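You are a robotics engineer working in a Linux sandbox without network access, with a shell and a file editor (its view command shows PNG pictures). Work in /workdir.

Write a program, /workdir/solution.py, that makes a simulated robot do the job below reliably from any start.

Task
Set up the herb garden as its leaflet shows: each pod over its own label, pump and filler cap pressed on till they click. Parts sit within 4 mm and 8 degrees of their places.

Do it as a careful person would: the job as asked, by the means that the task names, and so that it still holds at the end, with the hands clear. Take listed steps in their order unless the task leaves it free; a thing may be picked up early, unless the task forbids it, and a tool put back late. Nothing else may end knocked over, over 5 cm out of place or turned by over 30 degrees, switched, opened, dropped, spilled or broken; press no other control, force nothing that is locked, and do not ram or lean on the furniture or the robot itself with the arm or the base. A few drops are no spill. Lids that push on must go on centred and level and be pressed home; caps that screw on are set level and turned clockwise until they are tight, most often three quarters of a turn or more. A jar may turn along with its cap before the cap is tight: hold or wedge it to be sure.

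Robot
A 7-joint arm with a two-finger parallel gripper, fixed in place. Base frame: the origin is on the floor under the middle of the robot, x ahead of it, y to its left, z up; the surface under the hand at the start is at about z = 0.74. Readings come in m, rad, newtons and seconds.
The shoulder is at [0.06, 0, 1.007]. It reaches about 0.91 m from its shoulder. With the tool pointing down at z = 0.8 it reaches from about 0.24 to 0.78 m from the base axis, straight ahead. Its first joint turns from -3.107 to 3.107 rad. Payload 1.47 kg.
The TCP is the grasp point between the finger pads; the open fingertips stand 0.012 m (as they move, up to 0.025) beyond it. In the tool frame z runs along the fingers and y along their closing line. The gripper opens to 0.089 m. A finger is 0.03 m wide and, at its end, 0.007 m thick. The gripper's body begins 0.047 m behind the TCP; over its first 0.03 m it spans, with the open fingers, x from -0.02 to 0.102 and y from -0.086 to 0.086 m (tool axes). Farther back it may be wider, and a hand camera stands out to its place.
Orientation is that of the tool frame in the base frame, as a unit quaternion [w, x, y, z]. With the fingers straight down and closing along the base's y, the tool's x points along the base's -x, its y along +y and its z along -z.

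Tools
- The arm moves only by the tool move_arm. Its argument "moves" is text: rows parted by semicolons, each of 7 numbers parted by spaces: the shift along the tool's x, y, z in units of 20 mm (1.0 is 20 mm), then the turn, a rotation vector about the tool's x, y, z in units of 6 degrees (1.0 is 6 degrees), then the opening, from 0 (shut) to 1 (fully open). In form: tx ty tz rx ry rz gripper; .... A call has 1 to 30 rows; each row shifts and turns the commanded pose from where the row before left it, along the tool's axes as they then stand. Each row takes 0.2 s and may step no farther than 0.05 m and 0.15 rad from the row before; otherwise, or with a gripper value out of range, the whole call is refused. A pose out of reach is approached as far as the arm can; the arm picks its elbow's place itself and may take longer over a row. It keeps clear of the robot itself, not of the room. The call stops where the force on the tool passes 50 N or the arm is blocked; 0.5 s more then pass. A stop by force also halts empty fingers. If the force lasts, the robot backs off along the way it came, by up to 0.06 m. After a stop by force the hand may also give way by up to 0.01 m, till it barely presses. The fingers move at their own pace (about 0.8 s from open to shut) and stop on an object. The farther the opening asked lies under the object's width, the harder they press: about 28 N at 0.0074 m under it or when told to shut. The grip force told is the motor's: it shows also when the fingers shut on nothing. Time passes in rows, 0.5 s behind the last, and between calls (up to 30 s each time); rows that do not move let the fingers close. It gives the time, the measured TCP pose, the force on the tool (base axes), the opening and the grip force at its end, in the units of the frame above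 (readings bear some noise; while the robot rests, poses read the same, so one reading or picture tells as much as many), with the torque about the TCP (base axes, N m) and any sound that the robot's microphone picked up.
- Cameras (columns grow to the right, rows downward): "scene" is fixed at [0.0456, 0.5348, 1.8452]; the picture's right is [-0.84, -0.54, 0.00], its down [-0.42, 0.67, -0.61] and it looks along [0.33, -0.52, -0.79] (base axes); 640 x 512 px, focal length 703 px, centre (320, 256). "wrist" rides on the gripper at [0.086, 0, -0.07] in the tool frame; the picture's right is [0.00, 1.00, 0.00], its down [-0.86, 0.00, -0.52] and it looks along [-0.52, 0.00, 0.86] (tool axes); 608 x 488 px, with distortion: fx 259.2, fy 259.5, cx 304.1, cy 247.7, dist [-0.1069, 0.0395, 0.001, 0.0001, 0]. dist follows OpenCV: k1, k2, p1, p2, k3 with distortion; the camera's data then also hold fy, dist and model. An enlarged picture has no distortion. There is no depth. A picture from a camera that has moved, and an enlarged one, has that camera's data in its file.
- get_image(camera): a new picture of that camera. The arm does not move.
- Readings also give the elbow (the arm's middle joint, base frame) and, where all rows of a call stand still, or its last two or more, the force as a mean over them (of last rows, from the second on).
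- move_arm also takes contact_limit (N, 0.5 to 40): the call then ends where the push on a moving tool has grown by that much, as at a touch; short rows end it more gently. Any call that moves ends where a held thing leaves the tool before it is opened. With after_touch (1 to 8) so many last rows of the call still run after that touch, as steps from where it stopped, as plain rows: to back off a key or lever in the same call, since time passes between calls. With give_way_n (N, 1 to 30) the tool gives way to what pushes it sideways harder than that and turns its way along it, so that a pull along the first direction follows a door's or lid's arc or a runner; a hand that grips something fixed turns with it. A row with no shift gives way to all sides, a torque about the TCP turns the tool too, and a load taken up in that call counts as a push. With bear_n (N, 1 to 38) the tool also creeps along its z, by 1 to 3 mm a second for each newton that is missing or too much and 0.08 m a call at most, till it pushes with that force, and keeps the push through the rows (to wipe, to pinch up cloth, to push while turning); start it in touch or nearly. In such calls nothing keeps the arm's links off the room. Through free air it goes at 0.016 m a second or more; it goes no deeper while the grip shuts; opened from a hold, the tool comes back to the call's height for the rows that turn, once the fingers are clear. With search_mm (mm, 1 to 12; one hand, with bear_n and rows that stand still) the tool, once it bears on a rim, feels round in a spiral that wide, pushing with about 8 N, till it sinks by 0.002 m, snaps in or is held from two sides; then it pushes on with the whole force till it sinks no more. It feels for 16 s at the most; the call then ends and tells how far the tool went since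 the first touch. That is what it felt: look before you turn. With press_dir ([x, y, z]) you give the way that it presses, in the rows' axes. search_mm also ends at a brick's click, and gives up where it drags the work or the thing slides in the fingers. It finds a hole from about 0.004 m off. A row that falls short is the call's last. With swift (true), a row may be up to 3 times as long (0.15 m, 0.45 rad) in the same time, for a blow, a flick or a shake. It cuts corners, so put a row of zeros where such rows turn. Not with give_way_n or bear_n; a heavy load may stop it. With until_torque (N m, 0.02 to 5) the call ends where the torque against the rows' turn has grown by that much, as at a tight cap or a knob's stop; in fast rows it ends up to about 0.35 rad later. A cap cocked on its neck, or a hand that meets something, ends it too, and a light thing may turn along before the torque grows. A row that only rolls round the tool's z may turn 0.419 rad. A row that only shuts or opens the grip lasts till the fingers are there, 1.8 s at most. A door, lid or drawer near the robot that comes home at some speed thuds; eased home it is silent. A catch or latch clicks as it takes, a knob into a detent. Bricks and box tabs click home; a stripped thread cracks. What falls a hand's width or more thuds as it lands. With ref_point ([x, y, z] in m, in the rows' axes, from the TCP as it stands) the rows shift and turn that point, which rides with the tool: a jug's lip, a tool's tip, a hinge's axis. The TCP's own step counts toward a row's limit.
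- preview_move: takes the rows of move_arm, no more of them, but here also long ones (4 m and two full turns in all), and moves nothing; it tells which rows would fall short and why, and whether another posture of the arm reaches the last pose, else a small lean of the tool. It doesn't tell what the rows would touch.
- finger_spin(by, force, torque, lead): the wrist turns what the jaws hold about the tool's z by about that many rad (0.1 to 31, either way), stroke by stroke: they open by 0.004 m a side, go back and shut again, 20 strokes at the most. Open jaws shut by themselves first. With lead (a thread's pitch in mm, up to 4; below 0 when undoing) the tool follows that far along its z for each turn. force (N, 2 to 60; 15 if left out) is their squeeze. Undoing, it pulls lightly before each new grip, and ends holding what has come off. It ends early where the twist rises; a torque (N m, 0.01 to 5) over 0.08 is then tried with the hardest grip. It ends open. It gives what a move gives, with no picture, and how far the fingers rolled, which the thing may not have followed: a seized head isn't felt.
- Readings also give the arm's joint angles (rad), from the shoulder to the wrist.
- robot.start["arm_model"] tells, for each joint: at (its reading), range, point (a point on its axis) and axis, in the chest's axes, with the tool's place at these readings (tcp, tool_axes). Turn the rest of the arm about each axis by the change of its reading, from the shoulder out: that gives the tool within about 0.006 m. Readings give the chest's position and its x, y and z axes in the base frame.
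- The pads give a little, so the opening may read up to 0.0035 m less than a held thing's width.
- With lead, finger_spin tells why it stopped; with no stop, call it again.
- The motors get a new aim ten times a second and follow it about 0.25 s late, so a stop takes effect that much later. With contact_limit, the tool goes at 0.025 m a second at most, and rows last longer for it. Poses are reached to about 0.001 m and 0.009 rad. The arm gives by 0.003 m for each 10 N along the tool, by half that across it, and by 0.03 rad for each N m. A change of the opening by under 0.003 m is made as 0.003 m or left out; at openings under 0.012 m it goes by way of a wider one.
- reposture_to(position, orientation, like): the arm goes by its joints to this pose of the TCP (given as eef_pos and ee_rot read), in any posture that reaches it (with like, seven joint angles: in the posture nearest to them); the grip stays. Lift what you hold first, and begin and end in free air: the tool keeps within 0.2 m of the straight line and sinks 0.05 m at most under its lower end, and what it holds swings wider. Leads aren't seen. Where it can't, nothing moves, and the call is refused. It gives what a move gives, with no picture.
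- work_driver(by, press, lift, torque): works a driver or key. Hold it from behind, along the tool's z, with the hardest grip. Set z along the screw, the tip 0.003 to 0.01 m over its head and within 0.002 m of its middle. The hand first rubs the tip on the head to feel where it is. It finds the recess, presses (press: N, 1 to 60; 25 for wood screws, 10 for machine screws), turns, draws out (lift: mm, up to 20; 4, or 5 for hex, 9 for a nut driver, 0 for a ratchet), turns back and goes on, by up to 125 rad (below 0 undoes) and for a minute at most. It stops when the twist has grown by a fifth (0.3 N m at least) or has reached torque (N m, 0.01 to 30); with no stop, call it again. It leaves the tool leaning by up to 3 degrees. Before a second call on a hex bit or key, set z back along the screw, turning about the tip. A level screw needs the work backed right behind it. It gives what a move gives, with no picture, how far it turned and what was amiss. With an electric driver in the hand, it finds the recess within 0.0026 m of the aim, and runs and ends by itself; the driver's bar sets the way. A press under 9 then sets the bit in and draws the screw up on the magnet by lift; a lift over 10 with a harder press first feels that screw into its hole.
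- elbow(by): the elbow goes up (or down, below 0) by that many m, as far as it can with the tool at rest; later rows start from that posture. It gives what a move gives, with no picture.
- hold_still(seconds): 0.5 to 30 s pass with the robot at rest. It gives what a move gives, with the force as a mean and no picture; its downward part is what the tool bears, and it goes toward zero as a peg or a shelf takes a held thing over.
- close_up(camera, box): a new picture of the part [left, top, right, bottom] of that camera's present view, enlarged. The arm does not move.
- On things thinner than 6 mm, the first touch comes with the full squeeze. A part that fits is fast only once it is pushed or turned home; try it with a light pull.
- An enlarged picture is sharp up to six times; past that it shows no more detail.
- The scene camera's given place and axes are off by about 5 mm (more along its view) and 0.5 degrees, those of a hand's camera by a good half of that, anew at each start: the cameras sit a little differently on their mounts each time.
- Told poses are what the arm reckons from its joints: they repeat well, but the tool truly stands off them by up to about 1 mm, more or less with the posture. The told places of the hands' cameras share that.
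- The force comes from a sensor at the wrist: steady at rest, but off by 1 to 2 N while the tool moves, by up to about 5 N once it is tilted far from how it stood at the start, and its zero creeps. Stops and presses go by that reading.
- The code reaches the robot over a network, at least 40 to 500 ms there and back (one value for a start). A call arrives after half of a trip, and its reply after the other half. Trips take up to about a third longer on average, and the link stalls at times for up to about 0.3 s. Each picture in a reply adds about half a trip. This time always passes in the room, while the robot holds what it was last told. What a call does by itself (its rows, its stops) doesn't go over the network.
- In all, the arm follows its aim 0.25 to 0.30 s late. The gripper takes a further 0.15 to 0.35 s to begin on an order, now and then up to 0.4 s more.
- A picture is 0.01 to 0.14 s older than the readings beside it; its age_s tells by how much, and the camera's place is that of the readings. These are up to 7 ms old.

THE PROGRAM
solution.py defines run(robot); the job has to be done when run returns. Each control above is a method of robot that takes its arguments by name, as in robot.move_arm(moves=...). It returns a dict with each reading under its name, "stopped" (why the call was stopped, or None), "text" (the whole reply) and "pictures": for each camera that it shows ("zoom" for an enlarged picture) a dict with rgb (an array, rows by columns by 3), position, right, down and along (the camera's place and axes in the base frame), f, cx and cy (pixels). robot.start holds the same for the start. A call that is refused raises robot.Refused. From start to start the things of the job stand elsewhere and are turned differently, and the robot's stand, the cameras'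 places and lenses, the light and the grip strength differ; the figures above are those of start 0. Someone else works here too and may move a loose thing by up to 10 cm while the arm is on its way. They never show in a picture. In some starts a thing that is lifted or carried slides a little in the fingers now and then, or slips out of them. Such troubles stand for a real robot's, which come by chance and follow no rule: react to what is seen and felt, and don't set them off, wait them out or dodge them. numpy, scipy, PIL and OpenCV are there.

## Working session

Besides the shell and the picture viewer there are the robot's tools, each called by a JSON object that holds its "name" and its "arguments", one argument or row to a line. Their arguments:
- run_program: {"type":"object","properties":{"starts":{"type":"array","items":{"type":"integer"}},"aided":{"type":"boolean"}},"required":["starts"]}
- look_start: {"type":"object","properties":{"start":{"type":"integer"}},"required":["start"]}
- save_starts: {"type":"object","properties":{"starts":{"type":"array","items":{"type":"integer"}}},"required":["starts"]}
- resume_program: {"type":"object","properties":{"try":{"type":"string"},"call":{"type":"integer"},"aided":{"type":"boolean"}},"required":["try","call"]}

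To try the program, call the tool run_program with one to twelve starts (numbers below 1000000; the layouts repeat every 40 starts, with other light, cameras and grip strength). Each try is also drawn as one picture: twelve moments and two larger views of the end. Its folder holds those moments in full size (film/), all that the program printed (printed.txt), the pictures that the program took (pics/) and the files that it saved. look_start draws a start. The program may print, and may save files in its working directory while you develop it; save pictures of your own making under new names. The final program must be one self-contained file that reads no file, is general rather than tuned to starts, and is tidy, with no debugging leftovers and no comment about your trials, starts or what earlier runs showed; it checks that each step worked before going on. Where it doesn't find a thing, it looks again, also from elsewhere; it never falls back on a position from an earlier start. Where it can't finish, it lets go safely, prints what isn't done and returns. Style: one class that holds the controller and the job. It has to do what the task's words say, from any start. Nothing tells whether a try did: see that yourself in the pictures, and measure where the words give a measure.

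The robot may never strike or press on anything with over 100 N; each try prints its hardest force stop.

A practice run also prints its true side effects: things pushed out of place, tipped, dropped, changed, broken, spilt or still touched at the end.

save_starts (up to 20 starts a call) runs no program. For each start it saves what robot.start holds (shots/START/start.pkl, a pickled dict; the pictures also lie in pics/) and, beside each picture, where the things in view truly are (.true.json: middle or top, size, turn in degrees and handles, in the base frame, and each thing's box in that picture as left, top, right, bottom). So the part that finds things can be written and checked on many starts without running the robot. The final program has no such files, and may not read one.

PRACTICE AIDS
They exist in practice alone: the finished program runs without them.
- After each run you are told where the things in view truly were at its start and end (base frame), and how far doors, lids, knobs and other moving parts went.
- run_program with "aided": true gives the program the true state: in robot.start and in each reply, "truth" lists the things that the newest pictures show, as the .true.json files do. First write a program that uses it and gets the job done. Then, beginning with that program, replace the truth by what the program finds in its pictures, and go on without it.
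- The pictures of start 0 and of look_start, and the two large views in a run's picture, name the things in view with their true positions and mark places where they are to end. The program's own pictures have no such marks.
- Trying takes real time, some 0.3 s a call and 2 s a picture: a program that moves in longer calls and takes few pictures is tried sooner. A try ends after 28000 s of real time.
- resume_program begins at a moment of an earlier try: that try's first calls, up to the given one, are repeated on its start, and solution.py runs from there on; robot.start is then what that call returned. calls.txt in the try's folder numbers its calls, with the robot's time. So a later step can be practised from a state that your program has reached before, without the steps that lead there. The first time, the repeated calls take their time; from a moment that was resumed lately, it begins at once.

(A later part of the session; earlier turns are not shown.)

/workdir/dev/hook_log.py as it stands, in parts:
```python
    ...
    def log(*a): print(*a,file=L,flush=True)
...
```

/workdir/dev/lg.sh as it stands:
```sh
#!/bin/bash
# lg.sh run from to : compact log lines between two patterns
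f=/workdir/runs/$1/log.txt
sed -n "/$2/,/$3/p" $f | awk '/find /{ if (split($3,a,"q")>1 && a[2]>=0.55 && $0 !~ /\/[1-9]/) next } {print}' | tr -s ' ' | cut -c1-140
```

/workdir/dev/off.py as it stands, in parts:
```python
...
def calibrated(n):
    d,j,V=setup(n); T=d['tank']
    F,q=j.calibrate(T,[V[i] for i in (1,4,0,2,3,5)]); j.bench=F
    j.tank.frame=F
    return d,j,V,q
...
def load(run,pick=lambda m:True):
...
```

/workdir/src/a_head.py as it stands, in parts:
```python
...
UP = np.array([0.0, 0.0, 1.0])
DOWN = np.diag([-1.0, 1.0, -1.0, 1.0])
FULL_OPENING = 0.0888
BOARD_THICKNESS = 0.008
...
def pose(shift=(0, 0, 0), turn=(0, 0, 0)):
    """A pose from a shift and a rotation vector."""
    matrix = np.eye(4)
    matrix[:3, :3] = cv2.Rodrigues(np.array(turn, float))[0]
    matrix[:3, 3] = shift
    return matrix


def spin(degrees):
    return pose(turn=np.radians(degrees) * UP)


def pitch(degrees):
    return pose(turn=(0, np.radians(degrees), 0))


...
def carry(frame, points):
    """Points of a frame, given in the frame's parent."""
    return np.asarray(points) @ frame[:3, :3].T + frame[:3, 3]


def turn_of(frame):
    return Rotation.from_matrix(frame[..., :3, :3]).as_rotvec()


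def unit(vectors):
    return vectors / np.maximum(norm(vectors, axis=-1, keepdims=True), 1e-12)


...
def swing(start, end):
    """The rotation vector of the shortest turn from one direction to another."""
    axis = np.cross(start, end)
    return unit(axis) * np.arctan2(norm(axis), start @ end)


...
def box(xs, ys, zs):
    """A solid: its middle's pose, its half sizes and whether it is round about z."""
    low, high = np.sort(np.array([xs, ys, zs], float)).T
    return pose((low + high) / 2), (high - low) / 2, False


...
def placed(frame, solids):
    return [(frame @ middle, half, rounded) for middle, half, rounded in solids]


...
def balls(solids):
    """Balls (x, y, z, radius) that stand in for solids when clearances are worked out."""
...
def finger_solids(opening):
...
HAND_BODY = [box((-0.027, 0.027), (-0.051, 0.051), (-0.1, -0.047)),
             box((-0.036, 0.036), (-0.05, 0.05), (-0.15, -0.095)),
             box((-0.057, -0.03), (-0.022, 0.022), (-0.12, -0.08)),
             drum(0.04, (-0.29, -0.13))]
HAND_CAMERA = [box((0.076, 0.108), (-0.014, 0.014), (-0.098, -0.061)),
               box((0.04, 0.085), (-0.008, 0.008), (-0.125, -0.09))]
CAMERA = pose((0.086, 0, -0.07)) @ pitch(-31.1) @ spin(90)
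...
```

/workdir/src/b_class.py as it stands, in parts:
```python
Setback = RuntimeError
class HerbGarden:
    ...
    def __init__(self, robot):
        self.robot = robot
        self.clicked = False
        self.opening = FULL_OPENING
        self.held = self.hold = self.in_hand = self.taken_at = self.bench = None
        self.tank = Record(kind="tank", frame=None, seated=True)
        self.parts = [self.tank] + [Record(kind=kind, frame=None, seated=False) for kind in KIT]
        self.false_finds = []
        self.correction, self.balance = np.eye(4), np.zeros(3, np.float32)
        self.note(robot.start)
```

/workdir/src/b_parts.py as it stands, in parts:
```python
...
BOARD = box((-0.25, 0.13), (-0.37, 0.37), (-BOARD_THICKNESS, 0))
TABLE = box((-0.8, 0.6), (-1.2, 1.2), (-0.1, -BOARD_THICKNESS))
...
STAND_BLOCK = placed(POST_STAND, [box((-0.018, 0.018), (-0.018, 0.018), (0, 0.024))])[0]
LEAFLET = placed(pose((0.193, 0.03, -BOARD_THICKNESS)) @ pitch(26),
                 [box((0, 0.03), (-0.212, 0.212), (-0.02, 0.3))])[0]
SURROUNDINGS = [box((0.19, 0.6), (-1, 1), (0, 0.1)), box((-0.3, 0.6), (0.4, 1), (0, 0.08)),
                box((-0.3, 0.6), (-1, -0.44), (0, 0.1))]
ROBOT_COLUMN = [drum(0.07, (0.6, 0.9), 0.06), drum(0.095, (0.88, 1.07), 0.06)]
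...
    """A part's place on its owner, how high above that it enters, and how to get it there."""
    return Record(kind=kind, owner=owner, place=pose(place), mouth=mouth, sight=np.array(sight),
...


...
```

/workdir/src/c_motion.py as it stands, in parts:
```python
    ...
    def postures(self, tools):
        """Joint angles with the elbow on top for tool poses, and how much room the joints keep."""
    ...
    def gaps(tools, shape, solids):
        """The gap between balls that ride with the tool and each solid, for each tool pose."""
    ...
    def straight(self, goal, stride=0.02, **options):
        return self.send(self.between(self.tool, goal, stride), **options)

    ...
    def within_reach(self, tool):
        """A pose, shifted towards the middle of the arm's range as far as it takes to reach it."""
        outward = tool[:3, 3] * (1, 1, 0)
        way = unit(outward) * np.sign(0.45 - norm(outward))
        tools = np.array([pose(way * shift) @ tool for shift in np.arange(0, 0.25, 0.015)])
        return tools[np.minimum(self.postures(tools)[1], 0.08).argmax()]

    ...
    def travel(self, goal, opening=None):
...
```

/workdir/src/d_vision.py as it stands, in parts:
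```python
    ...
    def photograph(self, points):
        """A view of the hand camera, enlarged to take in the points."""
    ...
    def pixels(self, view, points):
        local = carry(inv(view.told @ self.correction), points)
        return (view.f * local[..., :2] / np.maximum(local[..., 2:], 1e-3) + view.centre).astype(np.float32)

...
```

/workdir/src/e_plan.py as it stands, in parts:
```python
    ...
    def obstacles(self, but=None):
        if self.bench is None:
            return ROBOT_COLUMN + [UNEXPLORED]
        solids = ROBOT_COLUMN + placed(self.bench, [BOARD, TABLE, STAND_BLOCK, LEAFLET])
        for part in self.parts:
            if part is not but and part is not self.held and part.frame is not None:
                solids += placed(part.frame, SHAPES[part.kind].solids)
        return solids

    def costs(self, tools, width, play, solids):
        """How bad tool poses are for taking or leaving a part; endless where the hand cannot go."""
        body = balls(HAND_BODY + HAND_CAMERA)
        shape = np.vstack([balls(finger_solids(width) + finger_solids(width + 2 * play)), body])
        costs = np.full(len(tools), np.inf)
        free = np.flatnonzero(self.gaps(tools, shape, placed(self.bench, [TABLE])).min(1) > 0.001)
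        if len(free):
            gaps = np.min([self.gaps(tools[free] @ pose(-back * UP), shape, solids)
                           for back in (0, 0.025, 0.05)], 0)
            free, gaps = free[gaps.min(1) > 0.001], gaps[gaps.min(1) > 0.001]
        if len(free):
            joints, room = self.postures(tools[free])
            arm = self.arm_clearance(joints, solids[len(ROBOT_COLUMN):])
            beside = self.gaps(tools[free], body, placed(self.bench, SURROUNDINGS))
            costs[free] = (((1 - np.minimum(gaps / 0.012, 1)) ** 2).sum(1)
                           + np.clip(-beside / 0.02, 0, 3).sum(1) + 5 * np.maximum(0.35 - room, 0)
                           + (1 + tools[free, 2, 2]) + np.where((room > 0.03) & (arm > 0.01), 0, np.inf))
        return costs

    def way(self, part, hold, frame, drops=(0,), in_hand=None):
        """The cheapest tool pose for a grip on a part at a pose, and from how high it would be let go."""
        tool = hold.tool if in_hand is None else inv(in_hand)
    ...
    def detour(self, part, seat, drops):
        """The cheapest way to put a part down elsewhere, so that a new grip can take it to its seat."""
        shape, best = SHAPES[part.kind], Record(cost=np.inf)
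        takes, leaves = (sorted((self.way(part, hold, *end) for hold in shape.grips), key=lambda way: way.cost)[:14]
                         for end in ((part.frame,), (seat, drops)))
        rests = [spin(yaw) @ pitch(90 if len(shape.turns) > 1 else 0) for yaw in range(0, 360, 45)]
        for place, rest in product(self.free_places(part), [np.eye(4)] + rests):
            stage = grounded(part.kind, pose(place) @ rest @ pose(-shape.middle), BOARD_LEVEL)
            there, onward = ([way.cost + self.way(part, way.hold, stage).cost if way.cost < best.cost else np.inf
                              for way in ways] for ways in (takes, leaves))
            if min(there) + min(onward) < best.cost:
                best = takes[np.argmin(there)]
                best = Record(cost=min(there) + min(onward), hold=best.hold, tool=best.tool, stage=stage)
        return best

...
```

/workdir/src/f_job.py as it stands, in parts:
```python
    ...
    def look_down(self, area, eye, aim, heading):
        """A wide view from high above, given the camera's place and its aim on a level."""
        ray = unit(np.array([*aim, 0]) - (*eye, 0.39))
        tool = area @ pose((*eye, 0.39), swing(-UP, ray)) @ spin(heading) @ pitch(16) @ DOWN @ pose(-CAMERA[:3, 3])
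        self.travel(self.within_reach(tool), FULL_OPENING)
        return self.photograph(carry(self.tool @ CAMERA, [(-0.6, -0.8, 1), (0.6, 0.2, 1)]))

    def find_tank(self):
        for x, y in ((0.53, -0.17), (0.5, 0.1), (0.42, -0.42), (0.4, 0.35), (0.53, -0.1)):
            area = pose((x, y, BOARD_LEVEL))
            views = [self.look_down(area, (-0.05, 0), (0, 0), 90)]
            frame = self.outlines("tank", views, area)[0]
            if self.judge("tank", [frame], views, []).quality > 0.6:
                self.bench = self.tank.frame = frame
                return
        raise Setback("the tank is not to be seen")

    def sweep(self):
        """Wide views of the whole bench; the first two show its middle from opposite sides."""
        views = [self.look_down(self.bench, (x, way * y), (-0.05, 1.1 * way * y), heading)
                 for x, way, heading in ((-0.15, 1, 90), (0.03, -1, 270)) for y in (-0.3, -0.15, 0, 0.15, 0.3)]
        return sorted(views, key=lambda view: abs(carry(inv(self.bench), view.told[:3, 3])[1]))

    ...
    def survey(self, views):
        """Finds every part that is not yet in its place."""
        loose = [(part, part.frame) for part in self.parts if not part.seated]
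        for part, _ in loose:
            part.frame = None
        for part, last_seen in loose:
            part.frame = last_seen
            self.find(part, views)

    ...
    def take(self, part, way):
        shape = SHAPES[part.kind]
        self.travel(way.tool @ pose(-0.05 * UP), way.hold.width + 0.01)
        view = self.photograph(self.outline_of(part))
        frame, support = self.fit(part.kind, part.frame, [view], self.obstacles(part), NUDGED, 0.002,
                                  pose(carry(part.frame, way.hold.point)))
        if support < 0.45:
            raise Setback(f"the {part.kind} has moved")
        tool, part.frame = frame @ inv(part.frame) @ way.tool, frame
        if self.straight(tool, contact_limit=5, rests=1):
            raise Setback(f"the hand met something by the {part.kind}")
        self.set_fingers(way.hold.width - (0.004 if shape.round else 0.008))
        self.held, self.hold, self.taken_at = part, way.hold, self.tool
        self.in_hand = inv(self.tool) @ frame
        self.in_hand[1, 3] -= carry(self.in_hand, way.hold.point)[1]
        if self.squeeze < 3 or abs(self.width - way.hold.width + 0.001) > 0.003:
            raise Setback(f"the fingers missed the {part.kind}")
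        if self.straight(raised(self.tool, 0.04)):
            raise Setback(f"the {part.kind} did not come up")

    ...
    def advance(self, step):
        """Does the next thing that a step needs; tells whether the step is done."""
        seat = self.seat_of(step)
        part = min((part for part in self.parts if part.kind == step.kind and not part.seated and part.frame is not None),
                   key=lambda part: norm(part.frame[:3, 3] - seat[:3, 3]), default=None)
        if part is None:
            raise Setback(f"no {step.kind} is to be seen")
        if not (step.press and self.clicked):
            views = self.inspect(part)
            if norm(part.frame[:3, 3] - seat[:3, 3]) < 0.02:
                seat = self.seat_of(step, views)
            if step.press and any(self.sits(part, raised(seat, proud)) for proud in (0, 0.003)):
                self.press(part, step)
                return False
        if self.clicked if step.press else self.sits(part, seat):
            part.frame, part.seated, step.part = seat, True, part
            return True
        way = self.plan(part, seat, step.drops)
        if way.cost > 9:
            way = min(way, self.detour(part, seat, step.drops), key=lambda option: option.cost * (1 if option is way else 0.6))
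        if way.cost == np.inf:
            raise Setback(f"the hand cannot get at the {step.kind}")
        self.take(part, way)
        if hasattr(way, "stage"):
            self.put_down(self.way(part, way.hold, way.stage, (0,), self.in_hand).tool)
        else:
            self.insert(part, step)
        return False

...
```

```bash
cd /workdir; python3 - <<'E'
p='/workdir/src/f_job.py'; s=open(p).read()
a=s.index("        ray = unit(np.array([*aim"); b=s.index("    def find_tank")
s=s[:a]+'''        eye, aim = carry(area, [(*eye, 0.39), (*aim, 0)])
        tools = np.array([pose(place, swing(-UP, unit(aim - place))) @ spin(heading) @ pitch(16) @ DOWN
                          @ pose(-CAMERA[:3, 3]) for place in np.linspace(eye, (0.45, 0, eye[2]), 25)])
        self.travel(tools[np.minimum(self.postures(tools)[1], 0.15).argmax()], FULL_OPENING)
        return self.photograph(carry(self.tool @ CAMERA, [(-0.62, -0.8, 1), (0.62, 0.2, 1)]))

'''+s[b:]
s=s.replace('''(x, way * y), (-0.05, 1.1 * way * y), heading)
                 for x, way, heading in ((-0.15, 1, 90), (0.03, -1, 270))''','''(x, way * y), (aim, 1.1 * way * y), heading)
                 for x, aim, way, heading in ((-0.16, -0.07, 1, 90), (0.03, -0.01, -1, 270))''')
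s=s.replace('''        loose = [(part, part.frame) for''','''        self.find_leaflet(views)
        loose = [(part, part.frame) for''')
s=s.replace('''        if self.straight(tool, contact_limit=5, rests=1):
            raise Setback(f"the hand met something by the {part.kind}")
''','''        if self.straight(tool, 0.003, contact_limit=4) and norm(self.tool[:3, 3] - tool[:3, 3]) > 0.003:
            self.bumps.append(tool)
            raise Setback(f"the hand met something by the {part.kind}")
''')
s=s.replace('''        if way.cost > 9:
            way = min(way, self.detour(part, seat, step.drops), key=lambda option: option.cost * (1 if option is way else 0.6))
''','''        if way.cost > 5 and not self.was_restaged(part):
            way = min(way, self.detour(part, seat, step.drops), key=lambda option: option.cost)
'''.replace(" and not self.was_restaged(part)",""))
open(p,'w').write(s)
p='/workdir/src/c_motion.py'; s=open(p).read()
s=s.replace("np.arange(0, 0.25, 0.015)","np.arange(0, 0.4, 0.015)")
open(p,'w').write(s)
p='/workdir/src/b_class.py'; s=open(p).read()
s=s.replace("self.false_finds = []","self.leaflet, self.false_finds, self.bumps = LEAFLET_FOOT, [], []")
open(p,'w').write(s)
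p='/workdir/src/b_parts.py'; s=open(p).read()
a=s.index("LEAFLET = placed"); b=s.index("SURROUNDINGS")
s=s[:a]+'''LEAFLET_FOOT = pose((0.18, 0.03, -BOARD_THICKNESS))
LEAFLET = placed(pitch(30), [box((-0.001, 0.03), (-0.215, 0.215), (-0.02, 0.3))])
'''+s[b:]
s=s.replace("box((-0.3, 0.6), (0.4, 1), (0, 0.08))","box((-0.3, 0.6), (0.4, 1), (0, 0.1))").replace("(-1, -0.44)","(-1, -0.43)")
open(p,'w').write(s)
p='/workdir/src/e_plan.py'; s=open(p).read()
s=s.replace("placed(self.bench, [BOARD, TABLE, STAND_BLOCK, LEAFLET])","placed(self.bench, [BOARD, TABLE, STAND_BLOCK] + placed(self.leaflet, LEAFLET))")
s=s.replace('''        body = balls(HAND_BODY + HAND_CAMERA)
        shape = np.vstack([balls(finger_solids(width) + finger_solids(width + 2 * play)), body])
''','''        shape = balls(finger_solids(width) + finger_solids(width + 2 * play) + HAND_BODY + HAND_CAMERA)
''').replace("self.gaps(tools[free], body, placed","self.gaps(tools[free], shape, placed")
s=s.replace('''np.where((room > 0.03) & (arm > 0.01), 0, np.inf))
''','''np.where((room > 0.03) & (arm > 0.01), 0, np.inf))
        for bump in self.bumps:
            costs += 4 * np.exp(-(norm(tools[:, :3, 3] - bump[:3, 3], axis=1) / 0.02) ** 2
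                                - (norm(tools[:, :3, 2] - bump[:3, 2], axis=1) / 0.4) ** 2)
''')
s=s.replace('''            if min(there) + min(onward) < best.cost:
                best = takes[np.argmin(there)]
                best = Record(cost=min(there) + min(onward), hold=best.hold, tool=best.tool, stage=stage)
''','''            cost, way = 1 + np.hypot(min(there), min(onward)), takes[np.argmin(there)]
            if cost < best.cost:
                best = Record(cost=cost, hold=way.hold, tool=way.tool, stage=stage)
''')
open(p,'w').write(s)
p='/workdir/src/d_vision.py'; s=open(p).read()
s+='''
    def find_leaflet(self, views):
        """Finds where the leaning leaflet stands: there its print looks the same in all the views."""
        face = carry(pitch(30), np.mgrid[0:1, -0.2:0.2:0.0015, 0.005:0.1:0.0015][:, 0].T)
        prints = [np.log(view.rgb[..., 1] + 20) for view in views]
        prints = [np.clip(picture - cv2.GaussianBlur(picture, (0, 0), 4), -0.2, 0.2) for picture in prints]
        feet = [LEAFLET_FOOT @ pose((shift, 0, 0)) @ spin(yaw)
                for shift in np.arange(-0.04, 0.05, 0.002) for yaw in (0, 2, -2, 5, -5)]
        scores = []
        for foot in feet:
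            seen = np.array([cv2.remap(picture, self.pixels(view, carry(self.bench @ foot, face)), None,
                                       cv2.INTER_LINEAR) for view, picture in zip(views, prints)])
            scores.append((seen.sum(0) ** 2).sum() / (seen ** 2).sum())
        self.leaflet = feet[np.argmax(scores)]
        return np.reshape(scores, (-1, 5))
'''
open(p,'w').write(s)
E
cat > /tmp/t16.py <<'E'
exec(open('/workdir/dev/off.py').read())
def show(n,j,V):
    t=time.time(); s=j.find_leaflet(V); print(n,j.leaflet[0,3].round(3),np.degrees(turn_of(j.leaflet)[2]).round(),s.max().round(2),np.median(s).round(2),s.max(0).round(2),round(time.time()-t,1),flush=True)
for run in ('016','017_start3','017_start1','017_start13'):
    j,V=load(run,lambda m:m['tag'].endswith('sweep')); show(run,j,V[:10]); show(run,j,V[-10:])
for n in range(0,20,2):
    d,j,V,q=calibrated(n); show(n,j,V)
E
python3 /tmp/t16.py;  dev/lg.sh 017_start13 '== deck' 'end call' | grep -B7 -A22 SETBACK | grep -v 'find'
```

```text
016 0.18 0.0 3.32 1.39 [3.32 2.79 2.76 2.14 2.21] 1.4
016 0.18 0.0 3.41 1.39 [3.41 2.83 2.81 2.27 2.19] 1.4
017_start3 0.17 0.0 3.16 1.44 [3.16 2.52 2.81 2.13 2.2 ] 1.4
017_start3 0.182 0.0 3.03 1.47 [3.03 2.62 2.6  2.15 2.12] 1.4
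017_start1 0.194 -2.0 3.08 1.4 [3.02 2.36 3.08 2.03 2.32] 1.4
017_start1 0.194 -2.0 3.01 1.44 [2.97 2.37 3.01 2.03 2.3 ] 1.4
017_start13 0.18 0.0 3.6 1.47 [3.6  2.93 2.94 2.24 2.27] 1.5
017_start13 0.18 0.0 3.64 1.43 [3.64 2.88 2.98 2.21 2.28] 1.4
0 0.19 0.0 2.04 1.25 [2.04 1.85 1.99 1.62 1.74] 0.8
2 0.17 5.0 1.97 1.2 [1.66 1.9  1.6  1.97 1.5 ] 0.8
4 0.18 -2.0 1.95 1.24 [1.73 1.59 1.95 1.44 1.9 ] 0.8
6 0.194 -2.0 1.91 1.16 [1.82 1.66 1.91 1.45 1.62] 0.8
8 0.184 2.0 1.66 1.11 [1.54 1.66 1.36 1.6  1.25] 0.8
10 0.186 0.0 1.87 1.17 [1.87 1.72 1.67 1.51 1.52] 0.8
12 0.17 0.0 1.97 1.16 [1.97 1.87 1.74 1.62 1.68] 0.8
14 0.192 0.0 1.53 1.07 [1.53 1.5  1.39 1.42 1.24] 0.8
16 0.172 0.0 1.93 1.15 [1.93 1.74 1.83 1.51 1.62] 0.8
18 0.18 0.0 2.12 1.2 [2.12 1.96 1.86 1.69 1.69] 0.8
 detour 7.1 (2.09, 14, 90)
 took s 0.89 w 0.0297 18.6 call 355
 inspect sage ['q0.85 s0.95'] e[0.4 0.4 0.2] t85.2/85 call 363
 plan 4.2 (2.09, 10)
 took s 0.93 w 0.0293 18.3 call 368
 HEARD thud call 369
 stop: stopped in row 14: the held thing left the tool; the commanded pose is [-1.1, -0.3, -0.2] call 369 ['insert']
 !!SETBACK the arm did not get there (stopped in row 14: the held thing left the tool; the commanded pose is now the measured one) call 369
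 inspect sage ['q0.82 s0.92'] e[-0. -0.2 -0.2] t85.3/85 call 396
 plan 3.5 (0.59, 71)
 took s 0.91 w 0.0297 18.0 call 401
 grip s 0.82 e[-0. 0.2 0.3] t0.3/1 vs plan [-0.6 -0. 0.4] [-0.1 -0.2 0. ]
 owner s 0.94 e[ 0.3 0.3 -0.1] t0.1/0
 down to 9.0 F [-0.6 0.8 -0.2]
 inspect sage ['q0.51 s0.85'] e[-0. 0.3 0.4] t0.2/0 call 411
 owner s 0.87 e[ 0.2 -0.1 -0.1] t0.1/0
== dill call 411 sim 1037s real 977s cpu 202s
 inspect dill ['q0.68 s0.91'] e[ 0.2 -0.3 0.4] t0.2/0 call 415
 plan 0.9 (0.0, 0)
 took s 0.94 w 0.0293 17.7 call 420
 grip s 0.86 e[-0.2 0.2 0.7] t0.1/0 vs plan [0.5 0. 0. ] [0. 0. 0.]
 owner s 0.96 e[ 0.1 -0.2 -0.2] t0.1/0
 down to 10.4 F [-0.7 0. -0.3]
 inspect dill ['q0.52 s0.86'] e[0.1 0.2 0.5] t0.3/0 call 430
 owner s 0.94 e[ 0.1 -0.5 -0.2] t0.1/0
== dome call 430 sim 1078s real 1014s cpu 206s
 inspect dome ['q0.74 s0.83'] e[ 0.4 -0.1 -0.4] t0.4/0 call 434
 plan 0.8 (0.0, 0)
```

```bash
cd /workdir; ls; wc -l src/*; cat dev/build.sh
```

```text
__pycache__
dev
pics
runs
shots
solution.py
src
start0
  202 src/a_head.py
   17 src/b_class.py
  152 src/b_parts.py
  171 src/c_motion.py
  269 src/d_vision.py
   95 src/e_plan.py
  257 src/f_job.py
 1163 total
#!/bin/bash
# usage: dev/build.sh [hook]  -> solution.py
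cd /workdir
cat src/a_head.py src/b_parts.py src/b_class.py src/c_motion.py src/d_vision.py src/e_plan.py src/f_job.py > solution.py
if [ -n "$1" ]; then cat dev/hook_$1.py >> solution.py; fi
python3 -m py_compile solution.py && wc -l solution.py
```

```bash
cd /workdir; cat src/a_head.py src/b_parts.py src/b_class.py
```

```text
"""Sets up the herb garden kit in the order of its leaflet.

Parts are found by fitting their outlines to pictures of the hand camera, which is first
calibrated on the tank and on the fingers. Grips and routes are chosen with a model of the
hand, the arm and the bench. Poses are 4 x 4 matrices; lengths are in metres.
"""
from itertools import permutations, product
from types import SimpleNamespace as Record

import cv2
import numpy as np
from numpy.linalg import inv, norm
from scipy.fft import fft2, ifft2
from scipy.ndimage import gaussian_filter, maximum_filter
from scipy.spatial.transform import Rotation

UP = np.array([0.0, 0.0, 1.0])
DOWN = np.diag([-1.0, 1.0, -1.0, 1.0])
FULL_OPENING = 0.0888
BOARD_THICKNESS = 0.008
BOARD_LEVEL = 0.74 + BOARD_THICKNESS


def pose(shift=(0, 0, 0), turn=(0, 0, 0)):
    """A pose from a shift and a rotation vector."""
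    matrix = np.eye(4)
    matrix[:3, :3] = cv2.Rodrigues(np.array(turn, float))[0]
    matrix[:3, 3] = shift
    return matrix


def spin(degrees):
    return pose(turn=np.radians(degrees) * UP)


def pitch(degrees):
    return pose(turn=(0, np.radians(degrees), 0))


def raised(frame, height):
    return pose(height * UP) @ frame


def carry(frame, points):
    """Points of a frame, given in the frame's parent."""
    return np.asarray(points) @ frame[:3, :3].T + frame[:3, 3]


def turn_of(frame):
    return Rotation.from_matrix(frame[..., :3, :3]).as_rotvec()


def unit(vectors):
    return vectors / np.maximum(norm(vectors, axis=-1, keepdims=True), 1e-12)


def wrap(angle):
    return (angle + np.pi) % (2 * np.pi) - np.pi


def swing(start, end):
    """The rotation vector of the shortest turn from one direction to another."""
    axis = np.cross(start, end)
    return unit(axis) * np.arctan2(norm(axis), start @ end)


def tilt_of(frame):
    return np.degrees(np.arccos(np.clip(frame[2, 2], -1, 1)))


def grounded(kind, frame, level):
    """A part's pose, raised or lowered till its lowest point is at a level."""
    return raised(frame, level - carry(frame, SHAPES[kind].edges[:, :3])[:, 2].min())


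def box(xs, ys, zs):
    """A solid: its middle's pose, its half sizes and whether it is round about z."""
    low, high = np.sort(np.array([xs, ys, zs], float)).T
    return pose((low + high) / 2), (high - low) / 2, False


def drum(radius, zs, x=0.0, y=0.0):
    return box((x - radius, x + radius), (y - radius, y + radius), zs)[:2] + (True,)


def placed(frame, solids):
    return [(frame @ middle, half, rounded) for middle, half, rounded in solids]


def distance(points, solids):
    """How far points lie outside the nearest of the solids; below zero inside."""
    nearest = np.full(points.shape[:-1], 1.0)
    for middle, half, rounded in solids:
        over = abs((points - middle[:3, 3]) @ middle[:3, :3])
        if rounded:
            over[..., 0], over[..., 1] = np.hypot(over[..., 0], over[..., 1]), -1
        over -= half
        gap = norm(np.maximum(over, 0), axis=-1) + np.minimum(over.max(-1), 0)
        nearest = np.minimum(nearest, gap)
    return nearest


def hidden(points, eye, solids):
    """Which points have one of the solids between them and the eye."""
    if not solids:
        return np.zeros(len(points), bool)
    middles, halves, rounded = (np.array(column) for column in zip(*solids))
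    start = (points - middles[:, None, :3, 3]) @ middles[:, :3, :3]
    ray = (eye - points) @ middles[:, :3, :3] + 1e-9
    near, far = (-halves[:, None] - start) / ray, (halves[:, None] - start) / ray
    enter, leave = np.minimum(near, far).max(2), np.maximum(near, far).min(2)
    square = (ray[..., :2] ** 2).sum(2)
    closest = -(start[..., :2] * ray[..., :2]).sum(2) / square
    inside = closest ** 2 - ((start[..., :2] ** 2).sum(2) - halves[:, :1] ** 2) / square
    chord = np.where(rounded[:, None], np.sqrt(np.maximum(inside, 0)), np.inf)
    enter, leave = np.maximum(enter, closest - chord), np.minimum(leave, closest + chord)
    return (np.maximum(enter, 0) + 0.001 / norm(eye - points, axis=1) < np.minimum(leave, 1)).any(0)


def balls(solids):
    """Balls (x, y, z, radius) that stand in for solids when clearances are worked out."""
    found = []
    for middle, half, rounded in solids:
        radius = half.min()
        steps = [np.linspace(radius - h, h - radius, 1 + int(np.ceil(
            2 * (h - radius) / max(1.5 * radius, 0.008) - 1e-6))) for h in half]
        inner = np.array(list(product(*steps)))
        if rounded:
            inner[:, :2] /= np.maximum(norm(inner[:, :2], axis=1, keepdims=True)
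                                       / (half[0] - radius + 1e-9), 1)
        else:
            corners = np.array(list(product((-1, 1), repeat=3))) * (half - radius / 5)
            found.append(np.c_[carry(middle, corners), np.full(8, radius / 5)])
        found.append(np.c_[carry(middle, inner), np.full(len(inner), radius)])
    return np.vstack(found)


def tip_reach(opening):
    """How far the fingertips stand beyond the TCP; the fingers swing on 55 mm links."""
    return np.sqrt(0.055 ** 2 - (0.0355 - (FULL_OPENING - opening) / 2) ** 2) - 0.0298


def finger_solids(opening):
    tip, solids = tip_reach(opening), []
    knuckle = np.array([0.046 + 0.39 * opening, -0.036 - 0.35 * opening])
    for side in (-1, 1):
        face = side * opening / 2
        solids += [box((-0.0155, 0.0155), (face, face + side * 0.007), (tip - 0.039, tip)),
                   box((-0.009, 0.009), (face + side * 0.006, face + side * 0.014),
                       (tip - 0.039, tip - 0.008)),
                   box((-0.014, 0.014), (face + side * 0.003, face + side * 0.018),
                       (tip - 0.06, tip - 0.038)),
                   box((-0.007, 0.007), (face + side * 0.014, side * (knuckle[0] + 0.007)),
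                       (knuckle[1] - 0.012, (knuckle[1] + tip - 0.03) / 2))]
    return solids


HAND_BODY = [box((-0.027, 0.027), (-0.051, 0.051), (-0.1, -0.047)),
             box((-0.036, 0.036), (-0.05, 0.05), (-0.15, -0.095)),
             box((-0.057, -0.03), (-0.022, 0.022), (-0.12, -0.08)),
             drum(0.04, (-0.29, -0.13))]
HAND_CAMERA = [box((0.076, 0.108), (-0.014, 0.014), (-0.098, -0.061)),
               box((0.04, 0.085), (-0.008, 0.008), (-0.125, -0.09))]
CAMERA = pose((0.086, 0, -0.07)) @ pitch(-31.1) @ spin(90)


def line(start, end, shade=0, count=10):
    """Samples of an edge: place, direction, and shade (1: brighter to its left, -1: darker)."""
    start, end = np.array(start, float), np.array(end, float)
    places = start + np.outer(np.linspace(0.08, 0.92, count), end - start)
    return np.c_[places, np.tile(unit(end - start), (count, 1)), np.full(count, shade)]


def rectangle(xs, ys, z, shade=0, spacing=0.008):
    corners = np.array([(xs[0], ys[0], z), (xs[1], ys[0], z), (xs[1], ys[1], z), (xs[0], ys[1], z)])
    return np.vstack([line(a, b, shade, max(5, int(norm(b - a) / spacing)))
                      for a, b in zip(corners, np.roll(corners, -1, 0))])


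def circle(radius, z, shade=0, x=0.0, y=0.0, count=40):
    angle = np.arange(count) * 2 * np.pi / count
    cos, sin, one = np.cos(angle), np.sin(angle), np.ones(count)
    return np.c_[x + radius * cos, y + radius * sin, z * one, -sin, cos, 0 * one, shade * one]


def flanks(profile, eye):
    """Samples of the lines along which a round part's sides turn away from the eye."""
    samples, bearing = [np.empty((0, 7))], np.arctan2(eye[1], eye[0])
    for (r0, z0), (r1, z1) in zip(profile, profile[1:]):
        cos = (r0 + (r1 - r0) * (eye[2] - z0) / max(z1 - z0, 1e-9)) / np.hypot(eye[0], eye[1])
        if z1 - z0 > 0.004 and abs(cos) < 1:
            for angle in (bearing - np.arccos(cos), bearing + np.arccos(cos)):
                out = np.array([np.cos(angle), np.sin(angle), 0])
                samples.append(line(r0 * out + z0 * UP, r1 * out + z1 * UP, 0, 2 + int((z1 - z0) / 0.004)))
    return np.vstack(samples)


def tints(colours):
    """Warmth, greenness and lightness; the first two hardly change with the amount of light."""
    return np.log(colours + 6) @ np.float32([[1, -0.68, 1 / 3], [0, 1, 1 / 3], [-1, -0.32, 1 / 3]])


def grip(point, width, depth, lean=0, side=0.0, turn=0, cost=0.0):
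    """A hold with a point of the part so deep between the pads and so far off their middle."""
    tool = (pose(point) @ spin(turn) @ pitch(lean) @ DOWN
            @ pose((side, 0, depth - tip_reach(width))))
    return Record(tool=tool, point=np.array(point), width=width,
                  cost=cost + abs(lean) / 40 + abs(side) / 0.05)


def leaning_grips(height, width, cost=0.0):
    return [grip((0, 0, height), width, depth, sign * lean, side, cost=cost)
            for lean, sign in product(range(15, 136, 15), (1, -1))
            for depth, side in ((0.008, 0), (0.006, 0.011), (0.006, -0.011))]


def angular(solids, edges, tint, grips=(), turns=(0,)):
    """A part made of blocks."""
    middle = np.average([solid[0][:3, 3] for solid in solids], 0, [solid[1].prod() for solid in solids])
    edges = np.vstack(edges)
    hands = {width: balls(finger_solids(width + 0.002) + HAND_BODY + HAND_CAMERA)
             for width in {hold.width for hold in grips}}
    grips = [hold for hold in grips if (distance(carry(hold.tool, hands[hold.width][:, :3]), solids)
                                        > hands[hold.width][:, 3]).all()]
    return Record(solids=solids, core=solids, profile=[], round=False, edges=edges, tint=tint, turns=turns,
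                  grips=sorted(grips, key=lambda hold: hold.cost), middle=middle,
                  radius=norm(edges[:, :3] - middle, axis=1).max())


def turned(profile, rings, tint, grips):
    """A part that is round about its z, from radii and heights in millimetres."""
    profile, solids, core = np.array(profile) / 1000, [], []
    for (r0, z0), (r1, z1) in zip(profile, profile[1:]):
        if z1 > z0:
            solids.append(drum(max(r0, r1), (z0, z1)))
            cuts = np.linspace((r0, z0), (r1, z1), 2 + int(min(abs(r1 - r0), z1 - z0) / 0.001))
            core += [drum(min(a[0], b[0]) - 0.0002, (a[1], b[1])) for a, b in zip(cuts, cuts[1:])]
    shape = angular(solids, [circle(r / 1000, z / 1000, count=int(12 + 1.5 * r)) for r, z in rings],
                    tint, grips, range(0, 360, 15))
    shape.profile, shape.core, shape.round = profile, core, True
    return shape


def pod(tint):
    return turned([(11.5, 0), (14.8, 30), (14.8, 55)], [(11.5, 0), (14.8, 55), (12.8, 55)], tint,
                  [grip((0, 0, 0.049), 0.03, 0.006)] + leaning_grips(0.048, 0.03)
                  + leaning_grips(0.036, 0.03, 1.0))


# Colours: the middle and the half range of warmth, greenness and lightness beside the board's.
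BLACK = (-0.05, 0, -2.0), (0.3, 0.12, 1.45)
WHITE = (0, 0, 0.3), (0.2, 0.03, 0.9)

# The kit, in the tank's frame: the origin lies under the tank's middle, x points to its socket.
PEG, CUP, NECK, SOCKET = (-0.018, -0.095), (0.026, -0.116), (-0.02, -0.112), (0.072, 0.0)
HOLES = (0.095, 0.025, -0.045)
LAMP_BLOCKS = (((-0.092, -0.0538), (-0.109, 0.109), (0.001, 0.015)),
               ((-0.054, -0.014), (-0.0116, 0.0116), (0.0004, 0.0156)),
               ((-0.0146, 0.0146), (-0.0146, 0.0146), (0.0004, 0.0275)))
SHAPES = {
    "tank": angular(
        [box((-0.055, 0.055), (-0.15, 0.15), (0, 0.008)), box((0.054, 0.09), (-0.018, 0.018), (0, 0.059)),
         box((-0.055, -0.048), (-0.15, 0.15), (0, 0.059)), box((0.048, 0.055), (-0.15, 0.15), (0, 0.059)),
         box((-0.055, 0.055), (-0.15, -0.143), (0, 0.059)), box((-0.055, 0.055), (0.143, 0.15), (0, 0.059)),
         drum(0.0135, (0, 0.03), *CUP)],
        [rectangle((-0.055, 0.055), (-0.15, 0.15), 0.0595, 1),
         rectangle((-0.0515, 0.0515), (-0.1465, 0.1465), 0.0595, -1),
         rectangle((-0.055, 0.055), (-0.15, 0.15), 0, spacing=0.02),
         rectangle((0.0627, 0.0813), (-0.0093, 0.0093), 0.06, -1),
         rectangle((0.054, 0.09), (-0.018, 0.018), 0.06)[:15], circle(0.0105, 0.03, -1, *CUP, 20)], WHITE),
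    "deck": angular(
        [box((-0.0505, 0.0505), (-0.1455, 0.1455), (0, 0.006)), drum(0.012, (0, 0.014), *NECK),
         box((-0.0435, -0.0365), (-0.03, 0.01), (0, 0.026))],
        [rectangle((-0.0505, 0.0505), (-0.1455, 0.1455), 0.006), circle(0.009, 0.014, -1, *NECK, 24),
         circle(0.005, 0.006, 0, *CUP, 12)] + [circle(0.0208, 0.006, 0, 0, y, 30) for y in HOLES],
        ((-0.08, 0.052, 0), (0.2, 0.03, 0.9)),
        [grip((-0.04, -0.01, height), 0.007, 0.007, lean, turn=turn, cost=cost)
         for height, cost in ((0.016, 0), (0.021, 0.6)) for turn in (90, 270) for lean in (0, 15, -15)]),
    "lamp": angular(
        [box(*sides) for sides in LAMP_BLOCKS],
        [rectangle(xs, ys, z, spacing=min(0.008, ys[1] / 4)) for xs, ys, zs in LAMP_BLOCKS[::2] for z in zs]
        + [line((-0.053, y, z), (-0.015, y, z)) for y, z in product(*LAMP_BLOCKS[1][1:])], WHITE,
        [grip(point, width, 0.005, lean, turn=turn + flip, cost=cost)
         for point, width, turn, cost in (((-0.034, 0, 0.008), 0.024, 0, 0), ((-0.073, 0.032, 0.008), 0.04, 90, 1),
                                          ((-0.073, -0.032, 0.008), 0.04, 90, 1))
         for flip in (0, 180) for lean in (0, 15, -15)]),
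    "post": angular(
        [box((-0.009, 0.009), (-0.009, 0.009), (0.001, 0.188))],
        [rectangle((-half, half), (-half, half), z, spacing=0.0015)
         for half, z in ((0.009, 0.001), (0.009, 0.188), (0.0075, 0.19))]
        + [line((x, y, 0), (x, y, 0.19), count=16) for x, y in product((-0.009, 0.009), repeat=2)],
        ((0.05, 0, 0), (0.25, 0.04, 0.9)),
        [grip((0, 0, 0.175), 0.018, 0.015)] + leaning_grips(0.17, 0.018), range(0, 360, 90)),
    "pump": turned([(15, 0.4), (15, 26), (13, 28), (4, 28), (4, 36)], [(15, 0.4), (15, 26), (13, 28), (4, 36)], BLACK,
                   [grip((0, 0, 0.02), 0.03, 0.008)] + leaning_grips(0.02, 0.03)),
    "float": turned([(8.8, 0), (9.8, 2), (9.8, 26), (3, 31), (3, 74.5), (0.9, 78)],
                    [(8.8, 0), (9.8, 2), (9.8, 26), (3, 74.5), (0.9, 78)], ((1.05, -0.55, 0), (0.55, 0.3, 2)),
                    [grip((0, 0, 0.07), 0.006, 0.007)] + leaning_grips(0.07, 0.006)
                    + leaning_grips(0.018, 0.0196, 1.0)),
    "basket": turned([(15, 0), (20, 38.5), (26, 38.5), (26, 40), (20, 40), (20, 50)],
                     [(15, 0), (26, 38.5), (26, 40), (20, 50), (17, 50)], BLACK,
                     [grip((0, 0, 0.046), 0.04, 0.0045)] + leaning_grips(0.039, 0.052, 0.3)),
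    "basil": pod(((0.22, 0.5, 0), (0.4, 0.3, 2))),
    "sage": pod(((-0.12, -0.33, 0), (0.35, 0.17, 2))),
    "dill": pod(((1.25, 0.17, 0), (0.55, 0.15, 2))),
    "dome": turned([(24.2, 0), (24.2, 21.5), (21, 28), (12, 31)], [(24.2, 0), (24.2, 21.5), (21, 28)],
                   ((-0.1, 0.085, 0.2), (0.3, 0.055, 1)),
                   [grip((0, 0, 0.015), 0.048, 0.007)] + leaning_grips(0.017, 0.048)),
    "cap": turned([(16, 0), (16, 14), (14, 16)], [(16, 0), (16, 14), (14, 16)], ((-0.85, 0.16, 0), (0.45, 0.17, 2)),
                  [grip((0, 0, 0.01), 0.032, 0.006)] + leaning_grips(0.012, 0.032)),
}
BOARD = box((-0.25, 0.13), (-0.37, 0.37), (-BOARD_THICKNESS, 0))
TABLE = box((-0.8, 0.6), (-1.2, 1.2), (-0.1, -BOARD_THICKNESS))
POST_STAND = pose((-0.1, -0.2, 0))
STAND_BLOCK = placed(POST_STAND, [box((-0.018, 0.018), (-0.018, 0.018), (0, 0.024))])[0]
LEAFLET_FOOT = pose((0.18, 0.03, -BOARD_THICKNESS))
LEAFLET = placed(pitch(30), [box((-0.001, 0.03), (-0.215, 0.215), (-0.02, 0.3))])
SURROUNDINGS = [box((0.19, 0.6), (-1, 1), (0, 0.1)), box((-0.3, 0.6), (0.4, 1), (0, 0.1)),
                box((-0.3, 0.6), (-1, -0.43), (0, 0.1))]
ROBOT_COLUMN = [drum(0.07, (0.6, 0.9), 0.06), drum(0.095, (0.88, 1.07), 0.06)]
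UNEXPLORED = box((0.15, 1), (-1, 1), (0.6, 0.96))



def step(kind, owner, place, mouth, sight=(0, 0, 0.025), drops=(0,), press=None, play=0.0004):
    """A part's place on its owner, how high above that it enters, and how to get it there."""
    return Record(kind=kind, owner=owner, place=pose(place), mouth=mouth, sight=np.array(sight),
                  drops=drops, press=press, play=play, catch=0.006 if press else min(0.01, 0.6 * mouth), part=None)


def leaflet_steps(tank, herbs):
    falls = (0, 0.003, 0.006, 0.01)
    deck = step("deck", tank, (0, 0, 0.052), 0.034, (-0.09, 0, 0.03))
    deck.catch = 0.0045
    baskets = [step("basket", deck, (0, y, -0.032), 0.038, drops=falls, play=0.002) for y in HOLES]
    post = step("post", tank, (*SOCKET, 0.022), 0.038)
    return [step("pump", tank, (*PEG, 0.008), 0.008, press=(0.012, 0.028)),
            step("float", tank, (*CUP, 0.008), 0.022), deck, *baskets,
            *(step(herb, basket, (0, 0, 0.0035), 0.0465, drops=falls, play=0.002) for herb, basket in zip(herbs, baskets)),
            *(step("dome", basket, (0, 0, 0.0412), 0.018, drops=falls[:3]) for basket in baskets),
            step("cap", deck, (*NECK, 0.006), 0.008, press=(0.0, 0.016)),
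            post, step("lamp", post, (0, 0, 0.168), 0.022, (0, 0, 0.04))]


HERBS = ("basil", "sage", "dill")
KIT = ("post", "deck", "lamp", "cap", "float", *HERBS, *["dome"] * 3, *["basket"] * 3, "pump")

FALLEN = [spin(yaw) @ pitch(tilt) for tilt in (20, 45, 65, 88) for yaw in range(0, 360, 24)] + [pitch(180)]

# How far a fit may shift (m) and turn (rad) a part, along and about its axes.
ANY_WAY = (0.01, 0.01, 0.01, 0.3, 0.3, 0.3)
LEVEL = (0.01, 0.01, 0.0005, 0.001, 0.001, 0.1)
NUDGED = (0.002, 0.002, 0.0001, 0.001, 0.001, 0.02)
IN_THE_FINGERS = (0.0004, 0.0005, 0.003, 0.015, 0.07, 0.015)

Setback = RuntimeError


class HerbGarden:
    """The controller and the job."""

    def __init__(self, robot):
        self.robot = robot
        self.clicked = False
        self.opening = FULL_OPENING
        self.held = self.hold = self.in_hand = self.taken_at = self.bench = None
        self.tank = Record(kind="tank", frame=None, seated=True)
        self.parts = [self.tank] + [Record(kind=kind, frame=None, seated=False) for kind in KIT]
        self.leaflet, self.false_finds, self.bumps = LEAFLET_FOOT, [], []
        self.correction, self.balance = np.eye(4), np.zeros(3, np.float32)
        self.note(robot.start)
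```

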